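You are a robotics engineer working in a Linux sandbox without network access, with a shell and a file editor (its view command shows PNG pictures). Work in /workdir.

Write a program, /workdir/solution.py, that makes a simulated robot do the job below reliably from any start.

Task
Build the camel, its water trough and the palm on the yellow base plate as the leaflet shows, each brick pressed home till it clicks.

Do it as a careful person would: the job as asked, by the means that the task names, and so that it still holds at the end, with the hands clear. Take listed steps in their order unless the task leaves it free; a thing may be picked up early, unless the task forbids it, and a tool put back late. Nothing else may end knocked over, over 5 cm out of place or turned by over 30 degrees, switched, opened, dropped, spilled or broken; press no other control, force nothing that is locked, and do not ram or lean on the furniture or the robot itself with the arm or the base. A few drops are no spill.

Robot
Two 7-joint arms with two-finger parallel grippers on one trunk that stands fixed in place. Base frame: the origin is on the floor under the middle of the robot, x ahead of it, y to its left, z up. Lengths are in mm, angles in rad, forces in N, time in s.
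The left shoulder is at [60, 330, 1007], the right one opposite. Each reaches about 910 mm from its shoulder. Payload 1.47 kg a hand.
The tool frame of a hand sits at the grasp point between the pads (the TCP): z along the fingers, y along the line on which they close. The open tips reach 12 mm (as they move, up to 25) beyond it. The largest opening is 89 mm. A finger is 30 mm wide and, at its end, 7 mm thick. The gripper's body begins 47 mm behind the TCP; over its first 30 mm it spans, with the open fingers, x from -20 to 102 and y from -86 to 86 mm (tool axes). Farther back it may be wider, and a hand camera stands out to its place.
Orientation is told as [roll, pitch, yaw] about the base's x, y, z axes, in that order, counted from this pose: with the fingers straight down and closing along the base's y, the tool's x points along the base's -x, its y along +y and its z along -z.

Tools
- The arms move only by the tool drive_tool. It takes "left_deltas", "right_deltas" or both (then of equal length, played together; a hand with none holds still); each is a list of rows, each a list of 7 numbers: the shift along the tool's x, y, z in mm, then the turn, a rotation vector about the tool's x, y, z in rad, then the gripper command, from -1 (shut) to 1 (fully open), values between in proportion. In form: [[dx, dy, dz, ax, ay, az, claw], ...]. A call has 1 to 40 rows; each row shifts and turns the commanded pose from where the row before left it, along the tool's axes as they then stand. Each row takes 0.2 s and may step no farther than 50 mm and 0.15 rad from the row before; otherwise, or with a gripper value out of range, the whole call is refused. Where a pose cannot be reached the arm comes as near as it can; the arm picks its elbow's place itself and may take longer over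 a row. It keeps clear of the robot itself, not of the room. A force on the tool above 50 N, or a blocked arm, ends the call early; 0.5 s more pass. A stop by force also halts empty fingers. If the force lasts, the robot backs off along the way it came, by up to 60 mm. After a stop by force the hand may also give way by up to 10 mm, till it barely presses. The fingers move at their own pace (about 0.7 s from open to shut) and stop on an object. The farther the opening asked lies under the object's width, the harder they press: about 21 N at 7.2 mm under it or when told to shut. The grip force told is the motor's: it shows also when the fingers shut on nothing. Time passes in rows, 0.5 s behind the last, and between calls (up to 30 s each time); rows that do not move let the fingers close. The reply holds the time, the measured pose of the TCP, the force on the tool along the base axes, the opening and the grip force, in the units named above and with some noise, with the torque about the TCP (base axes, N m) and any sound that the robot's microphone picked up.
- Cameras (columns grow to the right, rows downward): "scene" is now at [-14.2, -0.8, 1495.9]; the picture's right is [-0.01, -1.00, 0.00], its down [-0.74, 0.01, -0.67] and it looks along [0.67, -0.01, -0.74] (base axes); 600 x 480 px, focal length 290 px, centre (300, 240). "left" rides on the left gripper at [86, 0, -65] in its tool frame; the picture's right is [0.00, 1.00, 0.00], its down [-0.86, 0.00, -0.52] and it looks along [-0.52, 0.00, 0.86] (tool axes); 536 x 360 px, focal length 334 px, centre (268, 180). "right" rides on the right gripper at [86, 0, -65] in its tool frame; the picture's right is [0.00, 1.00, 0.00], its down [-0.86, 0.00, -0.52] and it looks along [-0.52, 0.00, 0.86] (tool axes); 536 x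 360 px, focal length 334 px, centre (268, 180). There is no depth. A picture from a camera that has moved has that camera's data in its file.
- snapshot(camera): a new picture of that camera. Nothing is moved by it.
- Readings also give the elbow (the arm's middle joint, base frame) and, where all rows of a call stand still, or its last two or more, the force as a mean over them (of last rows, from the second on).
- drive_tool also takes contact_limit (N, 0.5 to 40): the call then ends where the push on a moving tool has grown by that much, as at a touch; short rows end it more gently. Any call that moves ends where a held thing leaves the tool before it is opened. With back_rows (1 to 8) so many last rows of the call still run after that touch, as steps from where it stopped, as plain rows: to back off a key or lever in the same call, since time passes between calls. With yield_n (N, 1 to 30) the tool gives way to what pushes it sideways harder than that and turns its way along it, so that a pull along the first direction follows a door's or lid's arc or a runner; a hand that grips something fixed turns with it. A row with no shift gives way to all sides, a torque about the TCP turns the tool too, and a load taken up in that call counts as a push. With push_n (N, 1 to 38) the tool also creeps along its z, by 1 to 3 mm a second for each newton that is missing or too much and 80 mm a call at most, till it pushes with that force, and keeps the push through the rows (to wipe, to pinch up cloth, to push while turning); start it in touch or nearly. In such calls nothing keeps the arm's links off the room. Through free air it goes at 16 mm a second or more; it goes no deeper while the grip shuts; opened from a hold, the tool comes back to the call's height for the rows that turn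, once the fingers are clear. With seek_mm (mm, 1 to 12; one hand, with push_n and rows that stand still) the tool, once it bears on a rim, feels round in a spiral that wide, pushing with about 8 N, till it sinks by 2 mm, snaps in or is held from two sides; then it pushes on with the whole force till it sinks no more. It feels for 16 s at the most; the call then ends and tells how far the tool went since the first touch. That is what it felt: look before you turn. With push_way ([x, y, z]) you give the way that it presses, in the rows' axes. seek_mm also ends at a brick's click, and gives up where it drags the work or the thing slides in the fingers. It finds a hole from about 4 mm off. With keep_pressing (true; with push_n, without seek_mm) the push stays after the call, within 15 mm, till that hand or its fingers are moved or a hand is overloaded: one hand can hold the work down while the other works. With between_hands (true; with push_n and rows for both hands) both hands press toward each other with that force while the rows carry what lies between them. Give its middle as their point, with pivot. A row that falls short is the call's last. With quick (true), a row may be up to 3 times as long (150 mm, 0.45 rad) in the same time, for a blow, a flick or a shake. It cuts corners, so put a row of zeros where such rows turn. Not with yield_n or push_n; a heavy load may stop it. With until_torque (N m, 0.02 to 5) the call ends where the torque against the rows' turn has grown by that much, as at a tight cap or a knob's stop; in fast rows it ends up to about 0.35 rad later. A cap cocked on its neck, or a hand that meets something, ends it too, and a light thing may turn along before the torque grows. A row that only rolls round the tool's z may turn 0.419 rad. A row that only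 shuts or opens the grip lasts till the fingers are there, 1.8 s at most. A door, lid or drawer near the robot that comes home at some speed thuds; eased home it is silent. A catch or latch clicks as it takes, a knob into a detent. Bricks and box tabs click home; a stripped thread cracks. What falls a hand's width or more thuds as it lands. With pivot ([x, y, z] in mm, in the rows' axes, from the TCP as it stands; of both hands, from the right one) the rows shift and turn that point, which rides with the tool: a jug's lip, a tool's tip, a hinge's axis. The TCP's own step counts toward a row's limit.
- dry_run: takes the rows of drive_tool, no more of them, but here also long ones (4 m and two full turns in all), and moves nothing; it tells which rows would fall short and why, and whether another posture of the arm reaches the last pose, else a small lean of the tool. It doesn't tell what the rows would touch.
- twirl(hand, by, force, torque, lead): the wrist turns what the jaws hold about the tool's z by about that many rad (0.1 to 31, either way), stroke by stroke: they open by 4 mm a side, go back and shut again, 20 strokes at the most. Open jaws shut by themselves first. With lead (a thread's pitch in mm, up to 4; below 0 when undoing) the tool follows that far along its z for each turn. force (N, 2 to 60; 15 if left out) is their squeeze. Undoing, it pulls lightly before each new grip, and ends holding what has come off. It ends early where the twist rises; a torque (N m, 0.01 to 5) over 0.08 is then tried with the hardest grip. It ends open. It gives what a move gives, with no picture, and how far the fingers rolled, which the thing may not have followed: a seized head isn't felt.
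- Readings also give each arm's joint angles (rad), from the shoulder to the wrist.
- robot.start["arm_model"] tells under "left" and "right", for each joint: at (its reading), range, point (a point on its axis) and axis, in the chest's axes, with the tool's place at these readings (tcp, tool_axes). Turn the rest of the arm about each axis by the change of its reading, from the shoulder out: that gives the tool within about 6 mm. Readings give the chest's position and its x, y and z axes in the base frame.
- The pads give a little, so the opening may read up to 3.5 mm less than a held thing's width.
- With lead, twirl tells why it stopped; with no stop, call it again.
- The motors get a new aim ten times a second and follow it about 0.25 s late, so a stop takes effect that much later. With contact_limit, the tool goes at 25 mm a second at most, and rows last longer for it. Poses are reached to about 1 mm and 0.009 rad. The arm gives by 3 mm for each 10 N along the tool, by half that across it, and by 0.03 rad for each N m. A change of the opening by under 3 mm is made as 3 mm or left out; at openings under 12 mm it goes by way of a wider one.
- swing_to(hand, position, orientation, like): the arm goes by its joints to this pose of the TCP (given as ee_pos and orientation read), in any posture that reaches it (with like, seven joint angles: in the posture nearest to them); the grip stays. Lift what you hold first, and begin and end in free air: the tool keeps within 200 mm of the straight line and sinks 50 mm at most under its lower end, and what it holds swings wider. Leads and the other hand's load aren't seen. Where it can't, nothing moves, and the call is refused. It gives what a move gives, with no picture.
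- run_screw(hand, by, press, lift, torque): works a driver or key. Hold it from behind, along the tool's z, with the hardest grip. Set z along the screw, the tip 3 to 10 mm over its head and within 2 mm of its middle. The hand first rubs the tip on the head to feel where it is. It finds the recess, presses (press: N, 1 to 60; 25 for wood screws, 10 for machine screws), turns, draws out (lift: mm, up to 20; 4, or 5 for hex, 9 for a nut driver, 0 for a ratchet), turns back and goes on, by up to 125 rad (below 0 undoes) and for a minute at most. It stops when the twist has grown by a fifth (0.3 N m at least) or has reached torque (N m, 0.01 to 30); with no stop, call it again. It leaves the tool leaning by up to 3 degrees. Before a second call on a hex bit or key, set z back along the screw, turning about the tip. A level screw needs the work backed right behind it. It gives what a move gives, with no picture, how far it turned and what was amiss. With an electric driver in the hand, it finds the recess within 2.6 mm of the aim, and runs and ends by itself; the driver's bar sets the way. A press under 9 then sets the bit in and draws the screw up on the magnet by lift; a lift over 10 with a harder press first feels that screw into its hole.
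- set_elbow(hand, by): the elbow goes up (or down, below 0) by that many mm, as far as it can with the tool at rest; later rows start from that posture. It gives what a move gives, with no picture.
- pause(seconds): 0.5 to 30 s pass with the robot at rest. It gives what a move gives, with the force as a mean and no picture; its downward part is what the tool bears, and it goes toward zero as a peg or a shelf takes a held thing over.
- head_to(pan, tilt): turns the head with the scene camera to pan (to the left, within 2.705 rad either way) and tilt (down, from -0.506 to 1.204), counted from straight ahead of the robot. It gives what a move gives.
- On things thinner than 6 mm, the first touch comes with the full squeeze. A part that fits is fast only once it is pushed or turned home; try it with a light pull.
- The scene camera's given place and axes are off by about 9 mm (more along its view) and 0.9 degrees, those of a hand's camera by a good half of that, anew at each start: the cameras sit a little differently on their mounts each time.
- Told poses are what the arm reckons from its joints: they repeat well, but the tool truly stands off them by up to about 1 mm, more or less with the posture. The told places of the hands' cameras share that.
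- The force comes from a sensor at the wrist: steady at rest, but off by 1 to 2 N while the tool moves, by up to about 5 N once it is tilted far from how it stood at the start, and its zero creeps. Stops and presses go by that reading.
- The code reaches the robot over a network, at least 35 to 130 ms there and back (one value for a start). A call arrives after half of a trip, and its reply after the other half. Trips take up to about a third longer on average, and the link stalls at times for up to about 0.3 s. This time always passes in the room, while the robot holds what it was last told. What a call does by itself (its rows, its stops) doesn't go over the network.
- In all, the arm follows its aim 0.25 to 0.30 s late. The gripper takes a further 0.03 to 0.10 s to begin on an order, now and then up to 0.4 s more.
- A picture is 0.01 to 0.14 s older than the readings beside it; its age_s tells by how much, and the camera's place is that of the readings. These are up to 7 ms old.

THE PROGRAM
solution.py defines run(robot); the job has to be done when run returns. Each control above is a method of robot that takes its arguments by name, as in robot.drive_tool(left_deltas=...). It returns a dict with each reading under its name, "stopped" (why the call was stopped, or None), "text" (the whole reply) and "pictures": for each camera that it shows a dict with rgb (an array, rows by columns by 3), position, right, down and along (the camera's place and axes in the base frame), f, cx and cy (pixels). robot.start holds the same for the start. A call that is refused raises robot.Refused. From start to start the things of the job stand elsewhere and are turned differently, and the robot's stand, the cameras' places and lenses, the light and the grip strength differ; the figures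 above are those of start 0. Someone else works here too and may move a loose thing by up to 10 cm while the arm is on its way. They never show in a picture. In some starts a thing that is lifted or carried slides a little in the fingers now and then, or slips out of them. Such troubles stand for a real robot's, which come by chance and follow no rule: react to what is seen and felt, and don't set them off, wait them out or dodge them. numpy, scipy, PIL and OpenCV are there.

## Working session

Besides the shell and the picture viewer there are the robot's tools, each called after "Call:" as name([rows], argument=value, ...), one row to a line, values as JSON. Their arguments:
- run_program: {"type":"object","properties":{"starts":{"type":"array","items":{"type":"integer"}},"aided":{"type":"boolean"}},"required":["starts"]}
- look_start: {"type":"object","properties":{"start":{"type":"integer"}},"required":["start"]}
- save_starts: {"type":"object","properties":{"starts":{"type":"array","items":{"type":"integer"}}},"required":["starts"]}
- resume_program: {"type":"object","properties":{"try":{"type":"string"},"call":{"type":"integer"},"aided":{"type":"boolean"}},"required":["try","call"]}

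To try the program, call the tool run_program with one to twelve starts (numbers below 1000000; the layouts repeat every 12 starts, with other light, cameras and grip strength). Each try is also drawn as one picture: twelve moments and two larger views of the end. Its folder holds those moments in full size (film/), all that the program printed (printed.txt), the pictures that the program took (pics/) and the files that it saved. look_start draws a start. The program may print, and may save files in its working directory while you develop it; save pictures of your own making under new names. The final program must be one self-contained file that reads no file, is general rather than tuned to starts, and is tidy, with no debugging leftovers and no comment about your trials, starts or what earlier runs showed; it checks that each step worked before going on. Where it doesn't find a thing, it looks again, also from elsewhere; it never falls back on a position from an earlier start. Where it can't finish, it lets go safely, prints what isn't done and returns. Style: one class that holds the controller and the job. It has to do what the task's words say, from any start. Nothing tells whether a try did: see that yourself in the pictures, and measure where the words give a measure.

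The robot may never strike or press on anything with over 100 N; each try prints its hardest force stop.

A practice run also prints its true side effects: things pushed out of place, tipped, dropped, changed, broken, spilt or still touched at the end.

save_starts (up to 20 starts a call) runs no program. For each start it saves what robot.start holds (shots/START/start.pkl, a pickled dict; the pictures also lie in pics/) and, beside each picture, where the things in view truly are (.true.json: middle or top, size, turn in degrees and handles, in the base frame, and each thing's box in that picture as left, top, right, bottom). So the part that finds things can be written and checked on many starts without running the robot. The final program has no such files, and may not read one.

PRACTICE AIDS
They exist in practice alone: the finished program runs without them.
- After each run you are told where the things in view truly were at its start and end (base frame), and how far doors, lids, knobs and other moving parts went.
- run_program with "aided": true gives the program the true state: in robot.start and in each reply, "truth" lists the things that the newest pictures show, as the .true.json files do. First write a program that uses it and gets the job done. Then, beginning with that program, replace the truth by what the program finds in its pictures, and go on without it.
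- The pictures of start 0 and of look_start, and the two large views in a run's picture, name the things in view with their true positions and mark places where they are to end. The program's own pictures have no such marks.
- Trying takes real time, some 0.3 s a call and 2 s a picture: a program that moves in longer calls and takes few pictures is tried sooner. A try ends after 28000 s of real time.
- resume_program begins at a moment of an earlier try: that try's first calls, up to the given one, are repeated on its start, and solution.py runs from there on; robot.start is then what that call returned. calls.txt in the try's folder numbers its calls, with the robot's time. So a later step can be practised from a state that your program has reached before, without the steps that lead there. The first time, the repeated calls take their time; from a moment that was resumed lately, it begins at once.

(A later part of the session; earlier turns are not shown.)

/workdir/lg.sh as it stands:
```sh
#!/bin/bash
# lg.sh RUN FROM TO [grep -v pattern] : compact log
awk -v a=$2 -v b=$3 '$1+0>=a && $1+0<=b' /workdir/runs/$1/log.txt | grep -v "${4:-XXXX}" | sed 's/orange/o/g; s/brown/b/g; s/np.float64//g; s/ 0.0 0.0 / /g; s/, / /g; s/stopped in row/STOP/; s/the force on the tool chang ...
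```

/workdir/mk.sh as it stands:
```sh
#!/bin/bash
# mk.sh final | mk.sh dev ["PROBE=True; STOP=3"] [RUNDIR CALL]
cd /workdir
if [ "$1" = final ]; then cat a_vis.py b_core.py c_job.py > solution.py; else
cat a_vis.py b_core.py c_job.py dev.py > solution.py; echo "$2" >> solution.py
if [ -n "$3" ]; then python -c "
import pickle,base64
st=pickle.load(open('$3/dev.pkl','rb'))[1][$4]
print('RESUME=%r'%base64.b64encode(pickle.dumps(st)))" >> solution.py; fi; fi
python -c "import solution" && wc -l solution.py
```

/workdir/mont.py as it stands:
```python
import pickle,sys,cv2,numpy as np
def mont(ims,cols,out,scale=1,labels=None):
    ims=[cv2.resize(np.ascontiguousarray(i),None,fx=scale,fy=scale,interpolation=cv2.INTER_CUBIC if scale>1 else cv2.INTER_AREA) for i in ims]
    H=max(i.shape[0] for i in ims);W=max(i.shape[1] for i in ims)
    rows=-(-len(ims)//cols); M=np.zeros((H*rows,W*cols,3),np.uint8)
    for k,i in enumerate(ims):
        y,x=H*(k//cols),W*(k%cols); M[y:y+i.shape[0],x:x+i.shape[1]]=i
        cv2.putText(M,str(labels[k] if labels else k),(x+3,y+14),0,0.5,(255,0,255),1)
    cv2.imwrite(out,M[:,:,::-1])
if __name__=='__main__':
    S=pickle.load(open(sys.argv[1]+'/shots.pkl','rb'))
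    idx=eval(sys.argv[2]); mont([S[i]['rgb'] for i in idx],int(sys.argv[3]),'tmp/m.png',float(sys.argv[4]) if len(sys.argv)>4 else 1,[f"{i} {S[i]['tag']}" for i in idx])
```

```bash
cd /workdir && sed -n 285,325p b_core.py; ls runs; cat t5.py | head -40
```

```text
        start, end = self.here(hand), self.split(hand, goal)
        points = np.vstack([self.outline(hand), self.outline(hand, opening)])
        for back, lift in product((0, 70, 140), range(0, 220, 15)):
            first, last = start.copy(), end.copy()
            first[2], last[2] = np.maximum((start[2], end[2]), min(start[2], end[2]) + lift)
            corners = [start, first, last, end]
            if back:
                corners[2:2] = [first - (back, 0, 0, 0, 0, 0), last - (back, 0, 0, 0, 0, 0)]
            across = [pose for one, other in zip(corners[1:-2], corners[2:-1]) for pose in self.leg(one, other, 14)]
            swept = np.vstack([apply(pose, points) for pose in across])
            if min(self.room(swept), swept[:, 2].min() - self.table) > 10:
                legs = [self.leg(one, other) for one, other in zip(corners, corners[1:]) if norm(other - one) > 1e-6]
                return [pose for leg in legs for pose in leg + leg[-1:]] or [goal]
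        return None

    def travel(self, hand, goal, opening=None):
        """Takes the hand to the goal, with the other one out of the way; false if it loses what it holds."""
        if self.active not in (None, hand):
            self.park(self.active)
        self.active = hand
        for _ in range(4):
            poses = self.route(hand, goal, opening)
            if poses is None:
                return False
            stopped = self.drive(hand, poses, opening)
            self.catch_up(hand, 4)
            if self.held is not None and not self.holding(hand):
                return self.lose(hand)
            miss = inv(goal) @ self.pose(hand)
            if not stopped and norm(miss[:3, 3]) < 6 and norm(turn_of(miss)) < 0.04:
                return True
        return False

    def park(self, hand):
        side = np.sign(self.shoulder[hand][1])
        self.active = hand
        self.travel(hand, tool(self.shoulder[hand] + (400, side * 190, -40), -np.pi / 2))
        self.active = None

    def lose(self, hand):
        """Looks for a brick that has left the hand; always false."""
002_start0
003_start0
004_start0
005_start0
006_start1
006_start2
007_start0
008_start0
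008_start1
008_start10
008_start11
008_start2
008_start3
008_start4
008_start5
008_start6
008_start7
008_start8
008_start9
009_start0
009_start5
010_start0
011_start3
011_start5
011_start6
import pickle,time,sys
from a_vis import *
from mont import mont
np.set_printoptions(precision=2,suppress=True,linewidth=200)
def pr(T): return np.r_[T[:3,3],np.degrees(Rotation.from_matrix(T[:3,:3]).as_euler('xyz'))].round(1)
def draw(view,items,scale=2):
    im=cv2.resize(view.rgb.astype(np.uint8),None,fx=scale,fy=scale,interpolation=cv2.INTER_CUBIC)
    for parts,pose in items:
        e=visible_edges(view,parts,pose)
        for (u,v),k in zip(project(view,apply(pose,e.points)),e.kinds):
            cv2.circle(im,(int(round(((u+.5)*scale-.5)*16)),int(round(((v+.5)*scale-.5)*16))),8,[(255,0,255),(0,255,255),(0,255,0),(255,0,0)][int(k)],-1,cv2.LINE_AA,4)
    return im
DOWN=frame(turn=(0,np.pi,0))
def tip(w): return np.interp(w,[0,16,32,48,64,82.8,88.7],[24.5,25.1,24.9,23.3,20.2,14.7,12.4])
def hview(p,mount):
    v=make_view(p,mount); w=p['width']; v.tool=p['tool']
    for sg in(-1,1):
        P=np.array([(x,sg*y,z) for x in(-16,16) for y,z in((w/2-1,tip(w)+1),(w/2+9,tip(w)+1),(w/2-1,-40),(w/2+45,-40))])
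        v.free[shadow(v,apply(p['tool'],P))]=0
    return v
if __name__=='__main__':
    ims=[]
    for i in range(12):
        S,M=pickle.load(open(f'runs/008_start{i}/shots.pkl','rb'))
        v=make_view(S[0]); t=time.time(); lf=[('leaflet',SAME)]
        L,q=locate(v,lf,turned(flat(850,40,740),range(-30,31,3)),200,coarse=2)
        h=hview(S[3],M['right']); L2,q2=locate(h,lf,turned(L,np.arange(-3,3.1,.5)),35,coarse=2)
        h3=hview(S[10],M['left']); L3,q3=locate(h3,lf,turned(L,np.arange(-3,3.1,.5)),35,coarse=2)
        print(i,pr(L),round(q,2),pr(L2),round(q2,2),pr(L3),round(q3,2),round(time.time()-t,1),v.floor,h.floor)
        ims.append(draw(v,[(lf,L)],2)[200:500,380:800])
    mont(ims,4,'tmp/m.png',1)
```

```bash
cd /workdir && ./mk.sh dev "PROBE=True"
```

```text
1451 solution.py
```

Call:
run_program(starts=[1,3,5,6])

```text
start 1: the program ran to its end; ended at 43 s after 20 calls; force stops 0; side effects: none; picture: runs/012_start1/film.png
truly, at the start (base frame, mm): yellow base plate middle [729.0, 21.0, 745.0], turned -96.0 degrees; brown two-by-two brick middle [617.0, -134.0, 752.0], turned 58.0 degrees; brown two-by-two brick middle [782.0, -197.0, 752.0], turned -60.0 degrees; blue two-by-two brick middle [599.0, -214.0, 752.0], turned -72.0 degrees; orange two-by-two brick middle [727.0, 248.0, 752.0], turned -92.0 degrees; orange two-by-two brick middle [804.0, -287.0, 752.0], turned 79.0 degrees; orange two-by-eight brick middle [639.0, 312.0, 752.0], turned -93.0 degrees; orange two-by-two sloped brick middle [700.0, -156.0, 752.0], turned -95.0 degrees; red two-by-two brick middle [545.0, 345.0, 752.0], turned 99.0 degrees; orange two-by-two sloped brick middle [573.0, 232.0, 752.0], turned 103.0 degrees; orange two-by-two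 brick middle [643.0, -277.0, 752.0], turned -96.0 degrees; white two-by-two brick middle [639.0, -346.0, 752.0], turned -58.0 degrees; orange two-by-two brick middle [639.0, 463.0, 752.0], turned -71.0 degrees; orange two-by-three sloped brick middle [666.0, -460.0, 752.0], turned -77.0 degrees; brown two-by-two brick middle [777.0, 302.0, 752.0], turned 89.0 degrees; brown two-by-two brick middle [545.0, -361.0, 752.0], turned -89.0 degrees
truly, at the end (base frame, mm): yellow base plate middle [729.0, 21.0, 745.0], turned -96.0 degrees; brown two-by-two brick middle [617.0, -134.0, 752.0], turned 58.0 degrees; brown two-by-two brick middle [782.0, -197.0, 752.0], turned -60.0 degrees; blue two-by-two brick middle [599.0, -214.0, 752.0], turned -72.0 degrees; orange two-by-two brick middle [727.0, 248.0, 752.0], turned -92.0 degrees; orange two-by-two brick middle [804.0, -287.0, 752.0], turned 79.0 degrees; orange two-by-eight brick middle [639.0, 312.0, 752.0], turned -93.0 degrees; orange two-by-two sloped brick middle [700.0, -156.0, 752.0], turned -95.0 degrees; red two-by-two brick middle [545.0, 345.0, 752.0], turned 99.0 degrees; orange two-by-two sloped brick middle [573.0, 232.0, 752.0], turned 103.0 degrees; orange two-by-two brick middle [643.0, -277.0, 752.0], turned -96.0 degrees; white two-by-two brick middle [639.0, -346.0, 752.0], turned -58.0 degrees; orange two-by-two brick middle [639.0, 463.0, 752.0], turned -71.0 degrees; orange two-by-three sloped brick middle [666.0, -460.0, 752.0], turned -77.0 degrees; brown two-by-two brick middle [777.0, 302.0, 752.0], turned 89.0 degrees; brown two-by-two brick middle [545.0, -361.0, 752.0], turned -89.0 degrees
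Stopped because the plate can't be touched. Not built: brown 2x2 brick, brown 2x2 brick, blue 2x2 brick, orange 2x2 brick, orange 2x2 brick, orange 2x8 brick, orange 2x2 sloped brick, red 2x2 brick, orange 2x2 sloped brick, white 2x2 brick, orange 2x2 brick, orange 2x2 brick, orange 2x3 sloped brick, brown 2x2 brick, brown 2x2 brick, brown 2x2 brick, brown 2x2 brick, green 2x4 brick, green 2x4 brick, green 2x2 brick.
built 0 calls 20 clock 43.2 cpu 5

start 3: the program ran to its end; ended at 358 s after 253 calls; force stops 0; side effects: none; picture: runs/012_start3/film.png
truly, at the start (base frame, mm): yellow base plate middle [678.0, -28.0, 745.0], turned -100.0 degrees; brown two-by-two brick middle [655.0, -213.0, 752.0], turned 96.0 degrees; brown two-by-two brick middle [639.0, -329.0, 752.0], turned -82.0 degrees; blue two-by-two brick middle [551.0, -176.0, 752.0], turned -88.0 degrees; orange two-by-two brick middle [764.0, 157.0, 752.0], turned -65.0 degrees; orange two-by-two brick middle [722.0, -275.0, 752.0], turned 83.0 degrees; orange two-by-eight brick middle [777.0, 316.0, 752.0], turned -79.0 degrees; orange two-by-two sloped brick middle [781.0, -230.0, 752.0], turned -124.0 degrees; red two-by-two brick middle [701.0, 413.0, 752.0], turned 125.0 degrees; orange two-by-two sloped brick middle [566.0, 285.0, 752.0], turned 101.0 degrees; orange two-by-two brick middle [635.0, -273.0, 752.0], turned -76.0 degrees; white two-by-two brick middle [646.0, -414.0, 752.0], turned -119.0 degrees; orange two-by-two brick middle [647.0, 363.0, 752.0], turned -93.0 degrees; orange two-by-three sloped brick middle [587.0, -410.0, 752.0], turned -97.0 degrees; brown two-by-two brick middle [673.0, 266.0, 752.0], turned 54.0 degrees; brown two-by-two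 brick middle [555.0, -350.0, 752.0], turned -73.0 degrees
truly, at the end (base frame, mm): yellow base plate middle [598.0, 0.0, 745.0], turned -90.0 degrees; brown two-by-two brick middle [598.0, 16.0, 758.0], turned 90.0 degrees; brown two-by-two brick middle [639.0, -329.0, 752.0], turned -82.0 degrees; blue two-by-two brick middle [599.0, -48.0, 758.0], turned -90.0 degrees; orange two-by-two brick middle [764.0, 157.0, 752.0], turned -65.0 degrees; orange two-by-two brick middle [598.0, 80.0, 777.0], turned 90.0 degrees; orange two-by-eight brick middle [752.0, 304.0, 752.0], turned -79.0 degrees; orange two-by-two sloped brick middle [781.0, -230.0, 752.0], turned -124.0 degrees; red two-by-two brick middle [701.0, 413.0, 752.0], turned 125.0 degrees; orange two-by-two sloped brick middle [566.0, 285.0, 752.0], turned 101.0 degrees; orange two-by-two brick middle [598.0, 16.0, 777.0], turned -180.0 degrees; white two-by-two brick middle [646.0, -414.0, 752.0], turned -119.0 degrees; orange two-by-two brick middle [647.0, 363.0, 752.0], turned -93.0 degrees; orange two-by-three sloped brick middle [587.0, -410.0, 752.0], turned -97.0 degrees; brown two-by-two brick middle [673.0, 266.0, 752.0], turned 54.0 degrees; brown two-by-two brick middle [555.0, -350.0, 752.0], turned -73.0 degrees
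Stopped because the base plate is lost. Not built: orange 2x8 brick, orange 2x2 sloped brick, red 2x2 brick, orange 2x2 sloped brick, white 2x2 brick, orange 2x2 brick, orange 2x2 brick, orange 2x3 sloped brick, brown 2x2 brick, brown 2x2 brick, brown 2x2 brick, brown 2x2 brick, green 2x4 brick, green 2x4 brick, green 2x2 brick.
built 5 calls 253 clock 357.6 cpu 44

start 5: the program ran to its end; ended at 840 s after 559 calls; force stops 0; side effects: none; picture: runs/012_start5/film.png
truly, at the start (base frame, mm): yellow base plate middle [684.0, 22.0, 745.0], turned -55.0 degrees; brown two-by-two brick middle [717.0, -146.0, 752.0], turned 80.0 degrees; brown two-by-two brick middle [641.0, -211.0, 752.0], turned -69.0 degrees; blue two-by-two brick middle [577.0, -125.0, 752.0], turned -93.0 degrees; orange two-by-two brick middle [719.0, 259.0, 752.0], turned -79.0 degrees; orange two-by-two brick middle [742.0, -272.0, 752.0], turned 97.0 degrees; orange two-by-eight brick middle [653.0, 233.0, 752.0], turned -96.0 degrees; orange two-by-two sloped brick middle [697.0, -216.0, 752.0], turned -83.0 degrees; red two-by-two brick middle [601.0, 340.0, 752.0], turned 83.0 degrees; orange two-by-two sloped brick middle [596.0, 271.0, 752.0], turned 77.0 degrees; orange two-by-two brick middle [651.0, -279.0, 752.0], turned -101.0 degrees; white two-by-two brick middle [702.0, -436.0, 752.0], turned -107.0 degrees; orange two-by-two brick middle [647.0, 444.0, 752.0], turned -101.0 degrees; orange two-by-three sloped brick middle [584.0, -399.0, 752.0], turned -69.0 degrees; brown two-by-two brick middle [783.0, 222.0, 752.0], turned 71.0 degrees; brown two-by-two brick middle [641.0, -334.0, 752.0], turned -71.0 degrees
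truly, at the end (base frame, mm): yellow base plate middle [595.0, 25.0, 745.0], turned -89.0 degrees; brown two-by-two brick middle [594.0, 105.0, 758.0], turned 91.0 degrees; brown two-by-two brick middle [595.0, 41.0, 758.0], turned -179.0 degrees; blue two-by-two brick middle [596.0, -23.0, 758.0], turned -89.0 degrees; orange two-by-two brick middle [719.0, 259.0, 752.0], turned -79.0 degrees; orange two-by-two brick middle [595.0, 41.0, 777.0], turned 91.0 degrees; orange two-by-eight brick middle [595.0, 57.0, 797.0], turned -89.0 degrees; orange two-by-two sloped brick middle [697.0, -216.0, 752.0], turned -83.0 degrees; red two-by-two brick middle [595.0, 73.0, 816.0], turned 91.0 degrees; orange two-by-two sloped brick middle [594.0, 105.0, 816.0], turned 91.0 degrees; orange two-by-two brick middle [594.0, 105.0, 777.0], turned -89.0 degrees; white two-by-two brick middle [702.0, -436.0, 752.0], turned -107.0 degrees; orange two-by-two brick middle [647.0, 444.0, 752.0], turned -101.0 degrees; orange two-by-three sloped brick middle [584.0, -399.0, 752.0], turned -69.0 degrees; brown two-by-two brick middle [783.0, 222.0, 752.0], turned 71.0 degrees; brown two-by-two brick middle [641.0, -334.0, 752.0], turned -71.0 degrees
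Stopped because the orange 2x2 sloped brick can't be put in place. Not built: orange 2x2 sloped brick, white 2x2 brick, orange 2x2 brick, orange 2x2 brick, orange 2x3 sloped brick, brown 2x2 brick, brown 2x2 brick, brown 2x2 brick, brown 2x2 brick, green 2x4 brick, green 2x4 brick, green 2x2 brick.
built 8 calls 559 clock 839.9 cpu 122

start 6: the program ran to its end; ended at 376 s after 256 calls; force stops 0; side effects: none; picture: runs/012_start6/film.png
truly, at the start (base frame, mm): yellow base plate middle [682.0, 25.0, 745.0], turned -121.0 degrees; brown two-by-two brick middle [766.0, -192.0, 752.0], turned 99.0 degrees; brown two-by-two brick middle [643.0, -336.0, 752.0], turned -90.0 degrees; blue two-by-two brick middle [639.0, -216.0, 752.0], turned -97.0 degrees; orange two-by-two brick middle [764.0, 198.0, 752.0], turned -92.0 degrees; orange two-by-two brick middle [701.0, -258.0, 752.0], turned 128.0 degrees; orange two-by-eight brick middle [643.0, 226.0, 752.0], turned -82.0 degrees; orange two-by-two sloped brick middle [622.0, -154.0, 752.0], turned -53.0 degrees; red two-by-two brick middle [697.0, 383.0, 752.0], turned 88.0 degrees; orange two-by-two sloped brick middle [635.0, 340.0, 752.0], turned 74.0 degrees; orange two-by-two brick middle [564.0, -211.0, 752.0], turned -77.0 degrees; white two-by-two brick middle [639.0, -397.0, 752.0], turned -78.0 degrees; orange two-by-two brick middle [643.0, 442.0, 752.0], turned -78.0 degrees; orange two-by-three sloped brick middle [554.0, -406.0, 752.0], turned -95.0 degrees; brown two-by-two brick middle [710.0, 296.0, 752.0], turned 103.0 degrees; brown two-by-two brick middle [579.0, -316.0, 752.0], turned -84.0 degrees
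truly, at the end (base frame, mm): yellow base plate middle [604.0, 8.0, 745.0], turned -91.0 degrees; brown two-by-two brick middle [766.0, -192.0, 752.0], turned 99.0 degrees; brown two-by-two brick middle [604.0, 24.0, 758.0], turned -91.0 degrees; blue two-by-two brick middle [603.0, -40.0, 758.0], turned -91.0 degrees; orange two-by-two brick middle [764.0, 198.0, 752.0], turned -92.0 degrees; orange two-by-two brick middle [604.0, 24.0, 777.0], turned 89.0 degrees; orange two-by-eight brick middle [651.0, 232.0, 752.0], turned -37.0 degrees; orange two-by-two sloped brick middle [622.0, -154.0, 752.0], turned -53.0 degrees; red two-by-two brick middle [697.0, 383.0, 752.0], turned 88.0 degrees; orange two-by-two sloped brick middle [635.0, 340.0, 752.0], turned 74.0 degrees; orange two-by-two brick middle [605.0, 88.0, 777.0], turned -91.0 degrees; white two-by-two brick middle [639.0, -397.0, 752.0], turned -78.0 degrees; orange two-by-two brick middle [643.0, 442.0, 752.0], turned -78.0 degrees; orange two-by-three sloped brick middle [554.0, -406.0, 752.0], turned -95.0 degrees; brown two-by-two brick middle [710.0, 296.0, 752.0], turned 103.0 degrees; brown two-by-two brick middle [605.0, 88.0, 758.0], turned -91.0 degrees
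Stopped because the base plate is lost. Not built: orange 2x8 brick, orange 2x2 sloped brick, red 2x2 brick, orange 2x2 sloped brick, white 2x2 brick, orange 2x2 brick, orange 2x2 brick, orange 2x3 sloped brick, brown 2x2 brick, brown 2x2 brick, brown 2x2 brick, brown 2x2 brick, green 2x4 brick, green 2x4 brick, green 2x2 brick.
built 5 calls 256 clock 376.3 cpu 50
```

```bash
cd /workdir && ./lg.sh 012_start1 0 30; grep -h PROBE runs/012_start*/log.txt | cut -c1-130; ./lg.sh 012_start3 225 260 "XXX" 160
```

```text
 4 11.9 > calibrate right
 7 17.1 LOOK right [716.2 -103.9 960.7 179.89 14.95 -89.99]
 7 17.1 > spot_model <view> (0 -12 12)
 7 17.1 < spot_model True
 10 21.6 LOOK right [682.0 -6.3 837.2 -179.77 0.0 -107.29]
 13 26.3 LOOK right [682.1 -6.0 837.2 -179.89 -0.11 -17.39]
 16 30.9 LOOK right [681.7 -6.1 837.4 179.89 -0.23 72.28]
 19 35.5 LOOK right [681.9 -6.1 837.2 179.89 0.11 162.41]
 19 35.5 < calibrate (<view> <view> <view> <view> <view>)
 19 35.5 > feel_table right (<view> <view> <view> <view> <view>)
  96  160.1  PROBE right tool-frame bias [-0.57 0.01 0.43 0.04 0.13 -0.03] seat-frame [0.02 0.49 -0.43 -0.13 -0.04 0.03]
 121  188.6  PROBE right tool-frame bias [-0.89 0.04 0.47 0.13 0.37 -0.13] seat-frame [0.06 0.6 -0.47 -0.37 -0.13 0.13]
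 153  222.4  PROBE right tool-frame bias [-0.78 0.13 0.48 0.29 0.03 0.05] seat-frame [0.04 0.76 -0.49 -0.03 -0.29 -0.05]
 183  255.7  PROBE right tool-frame bias [-0.56 -0.01 0.51 -0.16 0.08 -0.14] seat-frame [0.52 0.08 -0.51 0.16 0.08 0.14]
 215  293.9  PROBE right tool-frame bias [-0.37 0.11 0.36 0.1 -0.17 -0.04] seat-frame [-0.45 -0.06 -0.37 0.09 0.17 0.04]
 112  191.2  PROBE right tool-frame bias [-0.63 -0.13 0.46 -0.19 -0.13 0.14] seat-frame [0.7 -0.03 -0.46 0.19 -0.13 -0.14]
 144  232.5  PROBE right tool-frame bias [-0.68 -0.4 0.42 -0.5 0.21 0.18] seat-frame [-0.56 0.09 -0.41 -0.51 -0.21 -0.18]
 177  268.3  PROBE right tool-frame bias [-0.71 -0.09 0.33 -0.24 0.23 0.08] seat-frame [-0.05 0.57 -0.34 -0.23 0.24 -0.08]
 207  304.0  PROBE right tool-frame bias [-0.41 -0.04 0.25 -0.0 0.14 0.25] seat-frame [0.34 -0.05 -0.26 0.0 0.14 -0.25]
 238  341.9  PROBE right tool-frame bias [-0.75 -0.15 0.5 -0.28 0.13 0.18] seat-frame [0.01 0.68 -0.51 -0.13 0.28 -0.18]
 311  429.4  PROBE left tool-frame bias [-0.21 -0.14 -0.5 -0.1 0.13 0.36] seat-frame [0.14 -0.1 0.49 0.1 0.13 -0.36]
 342  464.8  PROBE left tool-frame bias [0.06 -0.12 0.04 0.03 0.21 0.4] seat-frame [-0.17 -0.14 -0.04 -0.03 0.21 -0.4]
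  96  170.9  PROBE right tool-frame bias [-0.5 -0.4 0.34 -0.41 -0.11 -0.02] seat-frame [0.16 0.56 -0.34 0.11 0.41 0.02]
 128  207.4  PROBE right tool-frame bias [-0.43 0.13 0.21 0.11 0.15 -0.19] seat-frame [-0.06 0.34 -0.2 -0.15 -0.11 0.18]
 160  243.4  PROBE right tool-frame bias [-0.63 0.11 0.48 0.18 0.04 -0.01] seat-frame [0.61 0.01 -0.47 -0.18 0.04 0.01]
 192  279.1  PROBE right tool-frame bias [-0.68 -0.02 0.8 -0.11 -0.17 0.2] seat-frame [-0.03 0.77 -0.79 0.17 0.11 -0.2]
 223  313.7  PROBE right tool-frame bias [-0.93 -0.03 1.03 -0.03 -0.03 0.11] seat-frame [0.02 0.94 -1.03 0.03 0.03 -0.11]
 228 314.4 < pick True
 228 314.4 > line_up left way(left <o 2x8 [776.56 315.28 739.86 100.91]> grip[16.0 0.0 29.0 180.0 0.0 180.0] cost 0)
 231 317.9 LOOK left [598.5 44.9 831.6 179.83 -0.11 -89.7]
 231 317.9 hold True [15.99 0.99 28.66] change [-0.23 1.02 0.1 0.05 0.26 -0.02] q 0.81
 231 317.9 model False [597.31 -0.76 740.14 -0.07 -0.04 -89.75] q 0.00
 231 317.9 > find_model left
 234 323.0 LOOK left [525.5 -1.5 1021.6 179.77 -0.11 -179.77]
 234 323.0 > spot_model <view>
 234 323.0 < spot_model False
 235 327.2 . l 15 [566.8 -63.3 1026.9] F [0.0 0.3 -0.1] M [-0.03 0.01 0.02] w 31.6 g 28.0 OUT OF REACH
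 236 328.0 . l 7 [568.4 -63.8 1027.0] F [0.1 0.5 0.0] M [-0.05 0.01 0.02] w 31.6 g 28.0 OUT OF REACH
 237 328.8 . l 7 [569.6 -64.5 1027.8] F [0.0 0.3 0.1] M [-0.03 0.0 0.02] w 31.6 g 27.8 OUT OF REACH
 238 329.6 . l 7 [570.6 -65.5 1027.8] F [0.5 0.3 -0.2] M [-0.04 0.08 0.0] w 31.6 g 28.0 OUT OF REACH
 238 329.6 TRAVEL FAILED left [597.31 -109.18 1030.14 180.0 -15.0 -90.0] at [570.6 -65.5 1027.8 -174.39 -8.14 -123.68] [3.063 -1.07 -1.557 1.103 -1.042 1.646 -1
 239 330.4 . l 19 [572.7 -65.0 1028.3] F [0.5 0.7 0.1] M [-0.07 0.06 0.0] w 31.6 g 27.6 OUT OF REACH
 240 331.3 . l 19 [574.3 -64.7 1027.9] F [0.0 0.4 0.1] M [-0.04 -0.01 0.02] w 31.6 g 28.5 OUT OF REACH
 241 332.1 . l 18 [575.7 -64.8 1029.1] F [0.5 0.2 0.2] M [-0.01 0.05 0.0] w 31.6 g 28.0 OUT OF REACH
 242 333.0 . l 18 [577.2 -64.4 1029.0] F [0.3 0.5 0.0] M [-0.05 0.05 0.01] w 31.6 g 28.1 OUT OF REACH
 242 333.0 TRAVEL FAILED left [595.72 -110.76 1030.14 180.0 -15.0 0.0] at [577.2 -64.4 1029.0 -174.61 -8.31 -109.41] [3.054 -1.065 -1.557 1.119 -1.072 1.627 -0.
 245 340.3 LOOK left [597.5 182.2 1021.3 180.0 -0.11 89.93]
 245 340.3 > spot_model <view>
 245 340.3 < spot_model False
 245 340.3 > put_down left
 248 347.1 LOOK left [747.7 320.1 814.2 179.71 0.29 -79.27]
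 248 347.1 hold True [16.32 0.91 28.71] change [0.34 -0.07 0.04 0.0 -0.01 -0.03] q 0.80
 250 352.3 . l 8 [748.7 320.2 769.1] F [0.4 0.3 1.4] M [-0.09 0.01 0.03] w 31.6 g 28.2 STOP 8 (left hand): touch
 250 352.3 > let_go left
 252 354.9 < let_go <o 2x8 [750.69 304.02 740.36 0.24 0.13 100.78]>
```

```bash
cd /workdir && python dbg.py 012_start3 "[231,234,245]" 2 1.4
```

```text
(no output)
```

View /workdir/tmp/m.png

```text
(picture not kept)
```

```bash
cd /workdir && ./lg.sh 012_start5 240 560 "^ *[0-9]* *[0-9.]* *\. [lr] 1 REL" 140 | head -150
```

```text
 240 345.6 < let_go <o 2x2 [595.74 40.95 765.36 -0.11 0.36 -0.34]>
 240 345.6 > standing_proud right <o 2x2 [-16.0 0.0 25.6 0.0]>
 242 346.7 LOOK right [596.8 40.5 839.4 179.37 -0.52 -90.73]
 242 346.7 model True [595.69 24.04 740.22 -0.1 -0.02 -90.15] q 0.66
 242 346.7 < standing_proud -0.04
 242 346.7 == ADVANCE step 6 o 2x8 brick cpu 47
 242 346.7 > pick left <o 2x8 [653.78 231.53 740.16 84.27]> [16.0 0.0 29.0 180.0 0.0 180.0] [16.0 -0.0 29.0 180.0 0.0 180.0]
 246 355.4 LOOK left [655.7 247.5 814.9 -180.0 -0.11 -95.49]
 246 355.4 table 15 new [] gone [] 2.5s
 251 364.4 < pick True
 251 364.4 > line_up left way(left <o 2x8 [653.6 231.72 740.16 84.22]> grip[16.0 0.0 29.0 180.0 0.0 180.0] cost 0)
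 254 367.8 LOOK left [596.1 69.9 834.2 -179.83 0.11 -90.39]
 254 367.8 hold True [15.95 -0.17 30.56] change [-0.13 -0.12 0.4 -0.11 0.03 -0.38] q 0.77
 254 367.8 model True [594.98 23.88 740.0 -0.01 0.0 -89.56] q 0.83
 257 370.9 LOOK left [595.2 69.6 834.1 -179.77 0.11 -89.87]
 257 370.9 hold True [15.95 0.03 30.54] change [-0.02 0.16 -0.01 -0.07 0.03 -0.01] q 0.76
 257 370.9 model True [594.94 23.78 739.97 -0.01 0.0 -89.36] q 0.87
 257 370.9 < line_up True
 257 370.9 > press left [594.45 71.69 815.32 -179.82 0.06 -89.75]
 271 384.8 < press (False 1.20)
 271 384.8 > let_go left
 273 388.4 < let_go <o 2x8 [595.29 56.15 789.71 -0.22 0.24 90.4]>
 273 388.4 > standing_proud left <o 2x8 [-32.0 0.0 44.8 0.0]>
 275 389.5 LOOK left [593.8 72.2 865.3 -179.43 -0.17 -90.1]
 275 389.5 model True [595.85 24.4 740.19 -0.0 -0.01 -89.65] q 0.26
 275 389.5 < standing_proud 2.35
 275 389.5 > press_from_above left <o 2x8 [-32.0 0.0 44.8 0.0]> [-48.0 0.0 73.8 180.0 0.0 0.0]
 277 393.8 . l 6 REL[0.12 -0.04 -22.32 0.18 0.1 0.23] F [0.2 0.1 0.4] M [-0.01 0.04 0.0] w 9.2 g 0.3 STOP 6 (left hand): touch
 285 401.1 . l 2 REL[-0.57 -0.34 -44.72 0.0 -0.07 -0.06] F [0.2 0.4 0.1] M [-0.06 0.05 0.01] w 9.2 g 0.0 
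 285 401.1 < press_from_above True
 285 401.1 > standing_proud left <o 2x8 [-32.0 0.0 44.8 0.0]>
 287 402.2 LOOK left [595.9 72.8 858.7 179.89 0.06 -89.59]
 287 402.2 model True [595.76 24.47 740.25 -0.01 -0.0 -89.67] q 0.27
 287 402.2 < standing_proud -0.32
 287 402.2 == ADVANCE step 7 o 2x2 sloped brick cpu 53
 287 402.2 > pick left <o 2x2 sloped [596.19 269.24 740.16 77.55]> [-2.0 -0.0 29.0 180.0 0.0 180.0] [-2.0 -0.0 29.0 180.0 0.0 180.0]
 290 406.0 LOOK left [595.1 267.8 814.1 -179.89 0.11 -102.54]
 290 406.0 table 14 new [] gone [] 2.2s
 295 414.7 < pick True
 295 414.7 > line_up left way(left <o 2x2 sloped [596.15 269.65 740.16 77.39]> grip[-2.0 -0.0 29.0 180.0 0.0 180.0] cost 0)
 298 417.9 LOOK left [595.8 101.1 850.0 -179.89 0.0 -89.42]
 298 417.9 hold True [-1.58 -0.25 28.21] change [-0.09 -0.24 -0.03 0.02 -0.04 -0.1] q 0.75
 298 417.9 model True [595.94 24.36 740.11 -0.0 -0.08 -89.59] q 0.69
 298 417.9 < line_up True
 298 417.9 > press left [595.14 102.92 832.22 179.97 -0.11 -89.69]
 311 429.4 LOOK left [594.9 103.0 832.6 179.89 -0.29 -89.7]
 311 429.4 hold True [-1.72 -0.24 28.14] change [-0.1 0.01 -0.06 -0.01 -0.09 -0.0] q 0.67
 311 429.4 model True [596.03 24.4 740.01 -0.0 -0.04 -89.24] q 0.73
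 311 429.4 PROBE left tool-frame bias [-0.21 -0.14 -0.5 -0.1 0.13 0.36] seat-frame [0.14 -0.1 0.49 0.1 0.13 -0.36]
 311 429.4 < press (True 3.20)
 311 429.4 > let_go left
 313 433.0 < let_go <o 2x2 sloped [595.07 104.58 804.45 0.1 0.16 90.4]>
 313 433.0 > standing_proud left <o 2x2 sloped [-80.0 0.0 64.0 180.0]>
 315 434.2 LOOK left [595.6 103.4 877.1 179.89 -0.29 -89.7]
 315 434.2 model True [596.19 24.33 740.31 -0.0 -0.06 -89.28] q 0.60
 315 434.2 < standing_proud 0.68
 315 434.2 == ADVANCE step 8 red 2x2 brick cpu 58
 315 434.2 > pick left <red 2x2 [601.34 338.9 740.16 83.12]> [-1.0 -0.0 29.0 180.0 0.0 180.0] [-1.0 -0.0 29.0 180.0 0.0 180.0]
 318 438.2 LOOK left [601.1 338.4 813.9 -179.89 -0.11 -96.81]
 323 445.4 < pick True
 323 445.4 > line_up left way(left <red 2x2 [601.87 338.99 740.16 83.23]> grip[-1.0 -0.0 29.0 180.0 0.0 180.0] cost 0)
 326 449.4 LOOK left [596.3 69.2 867.2 -179.71 0.0 -89.24]
 326 449.4 hold True [-1.1 -0.06 28.81] change [-0.14 -0.07 0.18 -0.02 -0.03 0.01] q 0.68
 326 449.4 model True [595.9 24.29 739.81 -0.04 -0.09 -89.3] q 0.67
 329 452.7 LOOK left [596.1 69.1 849.8 179.89 -0.11 -89.19]
 329 452.7 hold True [-1.39 -0.35 29. ] change [-0.25 -0.28 0.19 0.03 -0.07 -0.08] q 0.68
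 329 452.7 model True [596.05 24.2 739.92 0.01 -0.08 -89.23] q 0.70
 329 452.7 < line_up True
 329 452.7 > press left [595.06 70.98 832.86 179.99 -0.18 -89.31]
 342 464.8 LOOK left [594.8 70.8 833.2 180.0 -0.17 -89.3]
 342 464.8 hold True [-1.08 -0.15 29.07] change [0.23 0.21 0.07 0.02 0.16 0.0] q 0.60
 342 464.8 model True [595.78 23.94 740.18 0.01 -0.02 -88.83] q 0.70
 342 464.8 PROBE left tool-frame bias [0.06 -0.12 0.04 0.03 0.21 0.4] seat-frame [-0.17 -0.14 -0.04 -0.03 0.21 -0.4]
 342 464.8 < press (True 2.80)
 342 464.8 > let_go left
 344 468.0 < let_go <red 2x2 [594.94 71.79 804.12 -0.03 0.23 90.77]>
 344 468.0 > standing_proud left <red 2x2 [-48.0 0.0 64.0 0.0]>
 346 469.1 LOOK left [595.5 70.8 877.6 180.0 -0.17 -89.3]
 346 469.1 model True [596.0 23.87 740.33 -0.02 -0.07 -88.85] q 0.57
 346 469.1 < standing_proud -0.37
 346 469.1 == ADVANCE step 9 o 2x2 sloped brick cpu 62
 346 469.1 > pick right <o 2x2 sloped [697.8 -216.55 740.16 -83.55]> [1.0 0.0 29.0 180.0 0.0 0.0] [-1.0 -0.0 29.0 -180.0 0.0 0.0]
 350 477.5 LOOK right [698.5 -219.2 814.1 179.89 -0.17 -84.09]
 350 477.5 table 12 new ['<o 2x2 sloped [697.96 -216.43 740.16 -82.82]>'] gone ['<o 2x2 sloped [697.95 -216.43 740.16 -82.92]>'] 1.4s
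 350 477.5 < pick False
 350 477.5 == ADVANCE step 9 o 2x2 sloped brick cpu 64
 350 477.5 > pick right <o 2x2 sloped [697.96 -216.43 740.16 -82.82]> [1.0 0.0 29.0 180.0 0.0 0.0] [-1.0 -0.0 29.0 -180.0 0.0 0.0]
 353 481.4 LOOK right [698.5 -218.3 814.0 179.89 -0.23 -83.0]
 353 481.4 table 12 new ['<o 2x2 sloped [697.91 -216.53 740.16 -83.0]>'] gone ['<o 2x2 sloped [697.91 -216.52 740.16 -82.94]>'] 1.7s
 353 481.4 < pick False
 353 481.4 == ADVANCE step 9 o 2x2 sloped brick cpu 66
 353 481.4 > pick right <o 2x2 sloped [697.91 -216.53 740.16 -83.0]> [1.0 0.0 29.0 180.0 0.0 0.0] [-1.0 -0.0 29.0 -180.0 0.0 0.0]
 356 485.6 LOOK right [698.5 -218.3 813.9 179.89 -0.23 -83.0]
 356 485.6 table 12 new ['<o 2x2 sloped [697.91 -216.48 740.16 -83.13]>'] gone ['<o 2x2 sloped [697.91 -216.52 740.16 -83.02]>'] 1.3s
 356 485.6 < pick False
 356 485.6 == ADVANCE step 9 o 2x2 sloped brick cpu 68
 356 485.6 > pick right <o 2x2 sloped [697.91 -216.48 740.16 -83.13]> [1.0 0.0 29.0 180.0 0.0 0.0] [-1.0 -0.0 29.0 -180.0 0.0 0.0]
 359 489.4 LOOK right [698.5 -218.3 813.9 179.89 -0.23 -83.0]
 359 489.4 table 12 new ['<o 2x3 sloped [698.59 -224.85 740.16 -84.2]>'] gone ['<o 2x2 sloped [697.93 -216.51 740.16 -83.0]>'] 1.4s
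 359 489.4 < pick False
 359 489.4 == ADVANCE step 9 o 2x2 sloped brick cpu 70
 359 489.4 > survey right (0 -45 90 -90 45)
 362 495.6 LOOK right [671.6 -134.5 1020.0 179.77 -14.9 0.09]
 365 500.0 LOOK right [670.5 -283.6 1020.8 179.77 -15.01 0.09]
 368 503.4 LOOK right [668.5 -433.8 1020.6 179.89 -15.01 0.09]
 368 503.4 > survey left (0 -45 90 -90 45)
 372 512.3 LOOK left [674.0 125.6 1019.9 -179.71 -15.01 -0.02]
 375 516.1 LOOK left [675.1 275.8 1020.3 -179.71 -15.01 -0.02]
 378 520.6 LOOK left [675.8 426.0 1020.3 -179.83 -14.9 0.15]
 378 520.6 == ADVANCE step 9 o 2x2 sloped brick cpu 74
 378 520.6 > survey right (-45 45 -90 0 90)
 382 529.7 LOOK right [673.0 -132.5 1020.7 180.0 -14.9 -45.13]
 385 534.6 LOOK right [722.9 -332.8 1011.8 180.0 0.0 -45.18]
 388 538.9 LOOK right [670.5 -432.0 1020.1 179.89 -15.07 -45.01]
 388 538.9 > survey left (-45 45 -90 0 90)
 392 546.2 LOOK left [675.2 128.1 1019.6 -179.71 -14.78 -44.84]
 392 546.2 table 12 new ['<b 2x2 [555.01 194.52 740.16 79.39]>'] gone ['<b 2x2 [554.98 194.57 740.16 79.13]>'] 1.1s
 395 550.4 LOOK left [676.1 278.2 1019.9 -179.71 -14.78 -44.84]
 398 554.8 LOOK left [677.3 427.9 1019.7 -179.89 -14.9 -44.84]
 398 554.8 == ADVANCE step 9 o 2x2 sloped brick cpu 79
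 398 554.8 > survey right (0 -45 90 45 -90)
 402 562.5 LOOK right [671.6 -134.2 1020.0 179.77 -14.78 -0.09]
 405 566.6 LOOK right [670.9 -283.3 1020.3 180.0 -14.9 -0.02]
 408 570.1 LOOK right [669.9 -433.8 1020.5 180.0 -14.9 -0.02]
 408 570.1 > survey left (0 -45 90 45 -90)
 412 579.0 LOOK left [674.5 126.4 1019.0 -179.89 -14.9 0.32]
 412 579.0 table 12 new ['<b 2x2 [555.26 194.93 740.16 -10.0]>'] gone ['<b 2x2 [555.22 194.97 740.16 79.8]>'] 0.9s
 415 583.1 LOOK left [675.7 275.4 1020.9 179.89 -15.18 0.02]
 418 587.0 LOOK left [677.8 425.7 1020.9 179.89 -15.18 -0.09]
 418 587.0 == ADVANCE step 9 o 2x2 sloped brick cpu 82
 418 587.0 > survey right (0 90 -45 -90 45)
 422 596.1 LOOK right [672.1 -133.5 1020.2 -179.94 -15.01 0.02]
 425 599.5 LOOK right [670.7 -283.2 1020.0 -179.94 -15.01 0.02]
 428 602.9 LOOK right [670.4 -433.8 1020.5 -179.94 -15.01 0.02]
 428 602.9 > survey left (0 90 -45 -90 45)
 432 612.0 LOOK left [673.9 125.7 1020.9 -179.89 -15.01 -0.49]
 435 616.0 LOOK left [675.6 275.2 1020.3 -179.89 -15.01 -0.09]
 438 620.1 LOOK left [677.0 425.4 1021.0 -179.89 -15.01 -0.09]
 438 620.1 == ADVANCE step 9 o 2x2 sloped brick cpu 86
 438 620.1 > survey right (45 90 -90 0 -45)
 442 631.0 LOOK right [672.1 -137.2 1020.2 -179.77 -15.07 45.01]
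 445 634.5 LOOK right [670.8 -287.0 1020.8 -179.77 -15.18 45.01]
 448 637.9 LOOK right [721.1 -385.3 1011.8 -179.89 -0.11 45.01]
 448 637.9 > survey left (45 90 -90 0 -45)
 452 648.4 LOOK left [675.3 123.5 1020.9 179.71 -15.13 45.01]
 455 653.7 LOOK left [727.6 325.0 1011.9 179.71 -0.11 45.01]
 458 659.2 LOOK left [678.3 423.0 1020.3 179.89 -15.3 44.78]
 458 659.2 == ADVANCE step 9 o 2x2 sloped brick cpu 92
 458 659.2 > survey right (-45 45 90 0 -90)
 462 668.8 LOOK right [670.7 -132.0 1021.1 180.0 -15.13 -45.13]
```

```bash
cd /workdir && python dbg.py 012_start5 "[350,254,275,326]" 2 1.4
```

```text
(no output)
```

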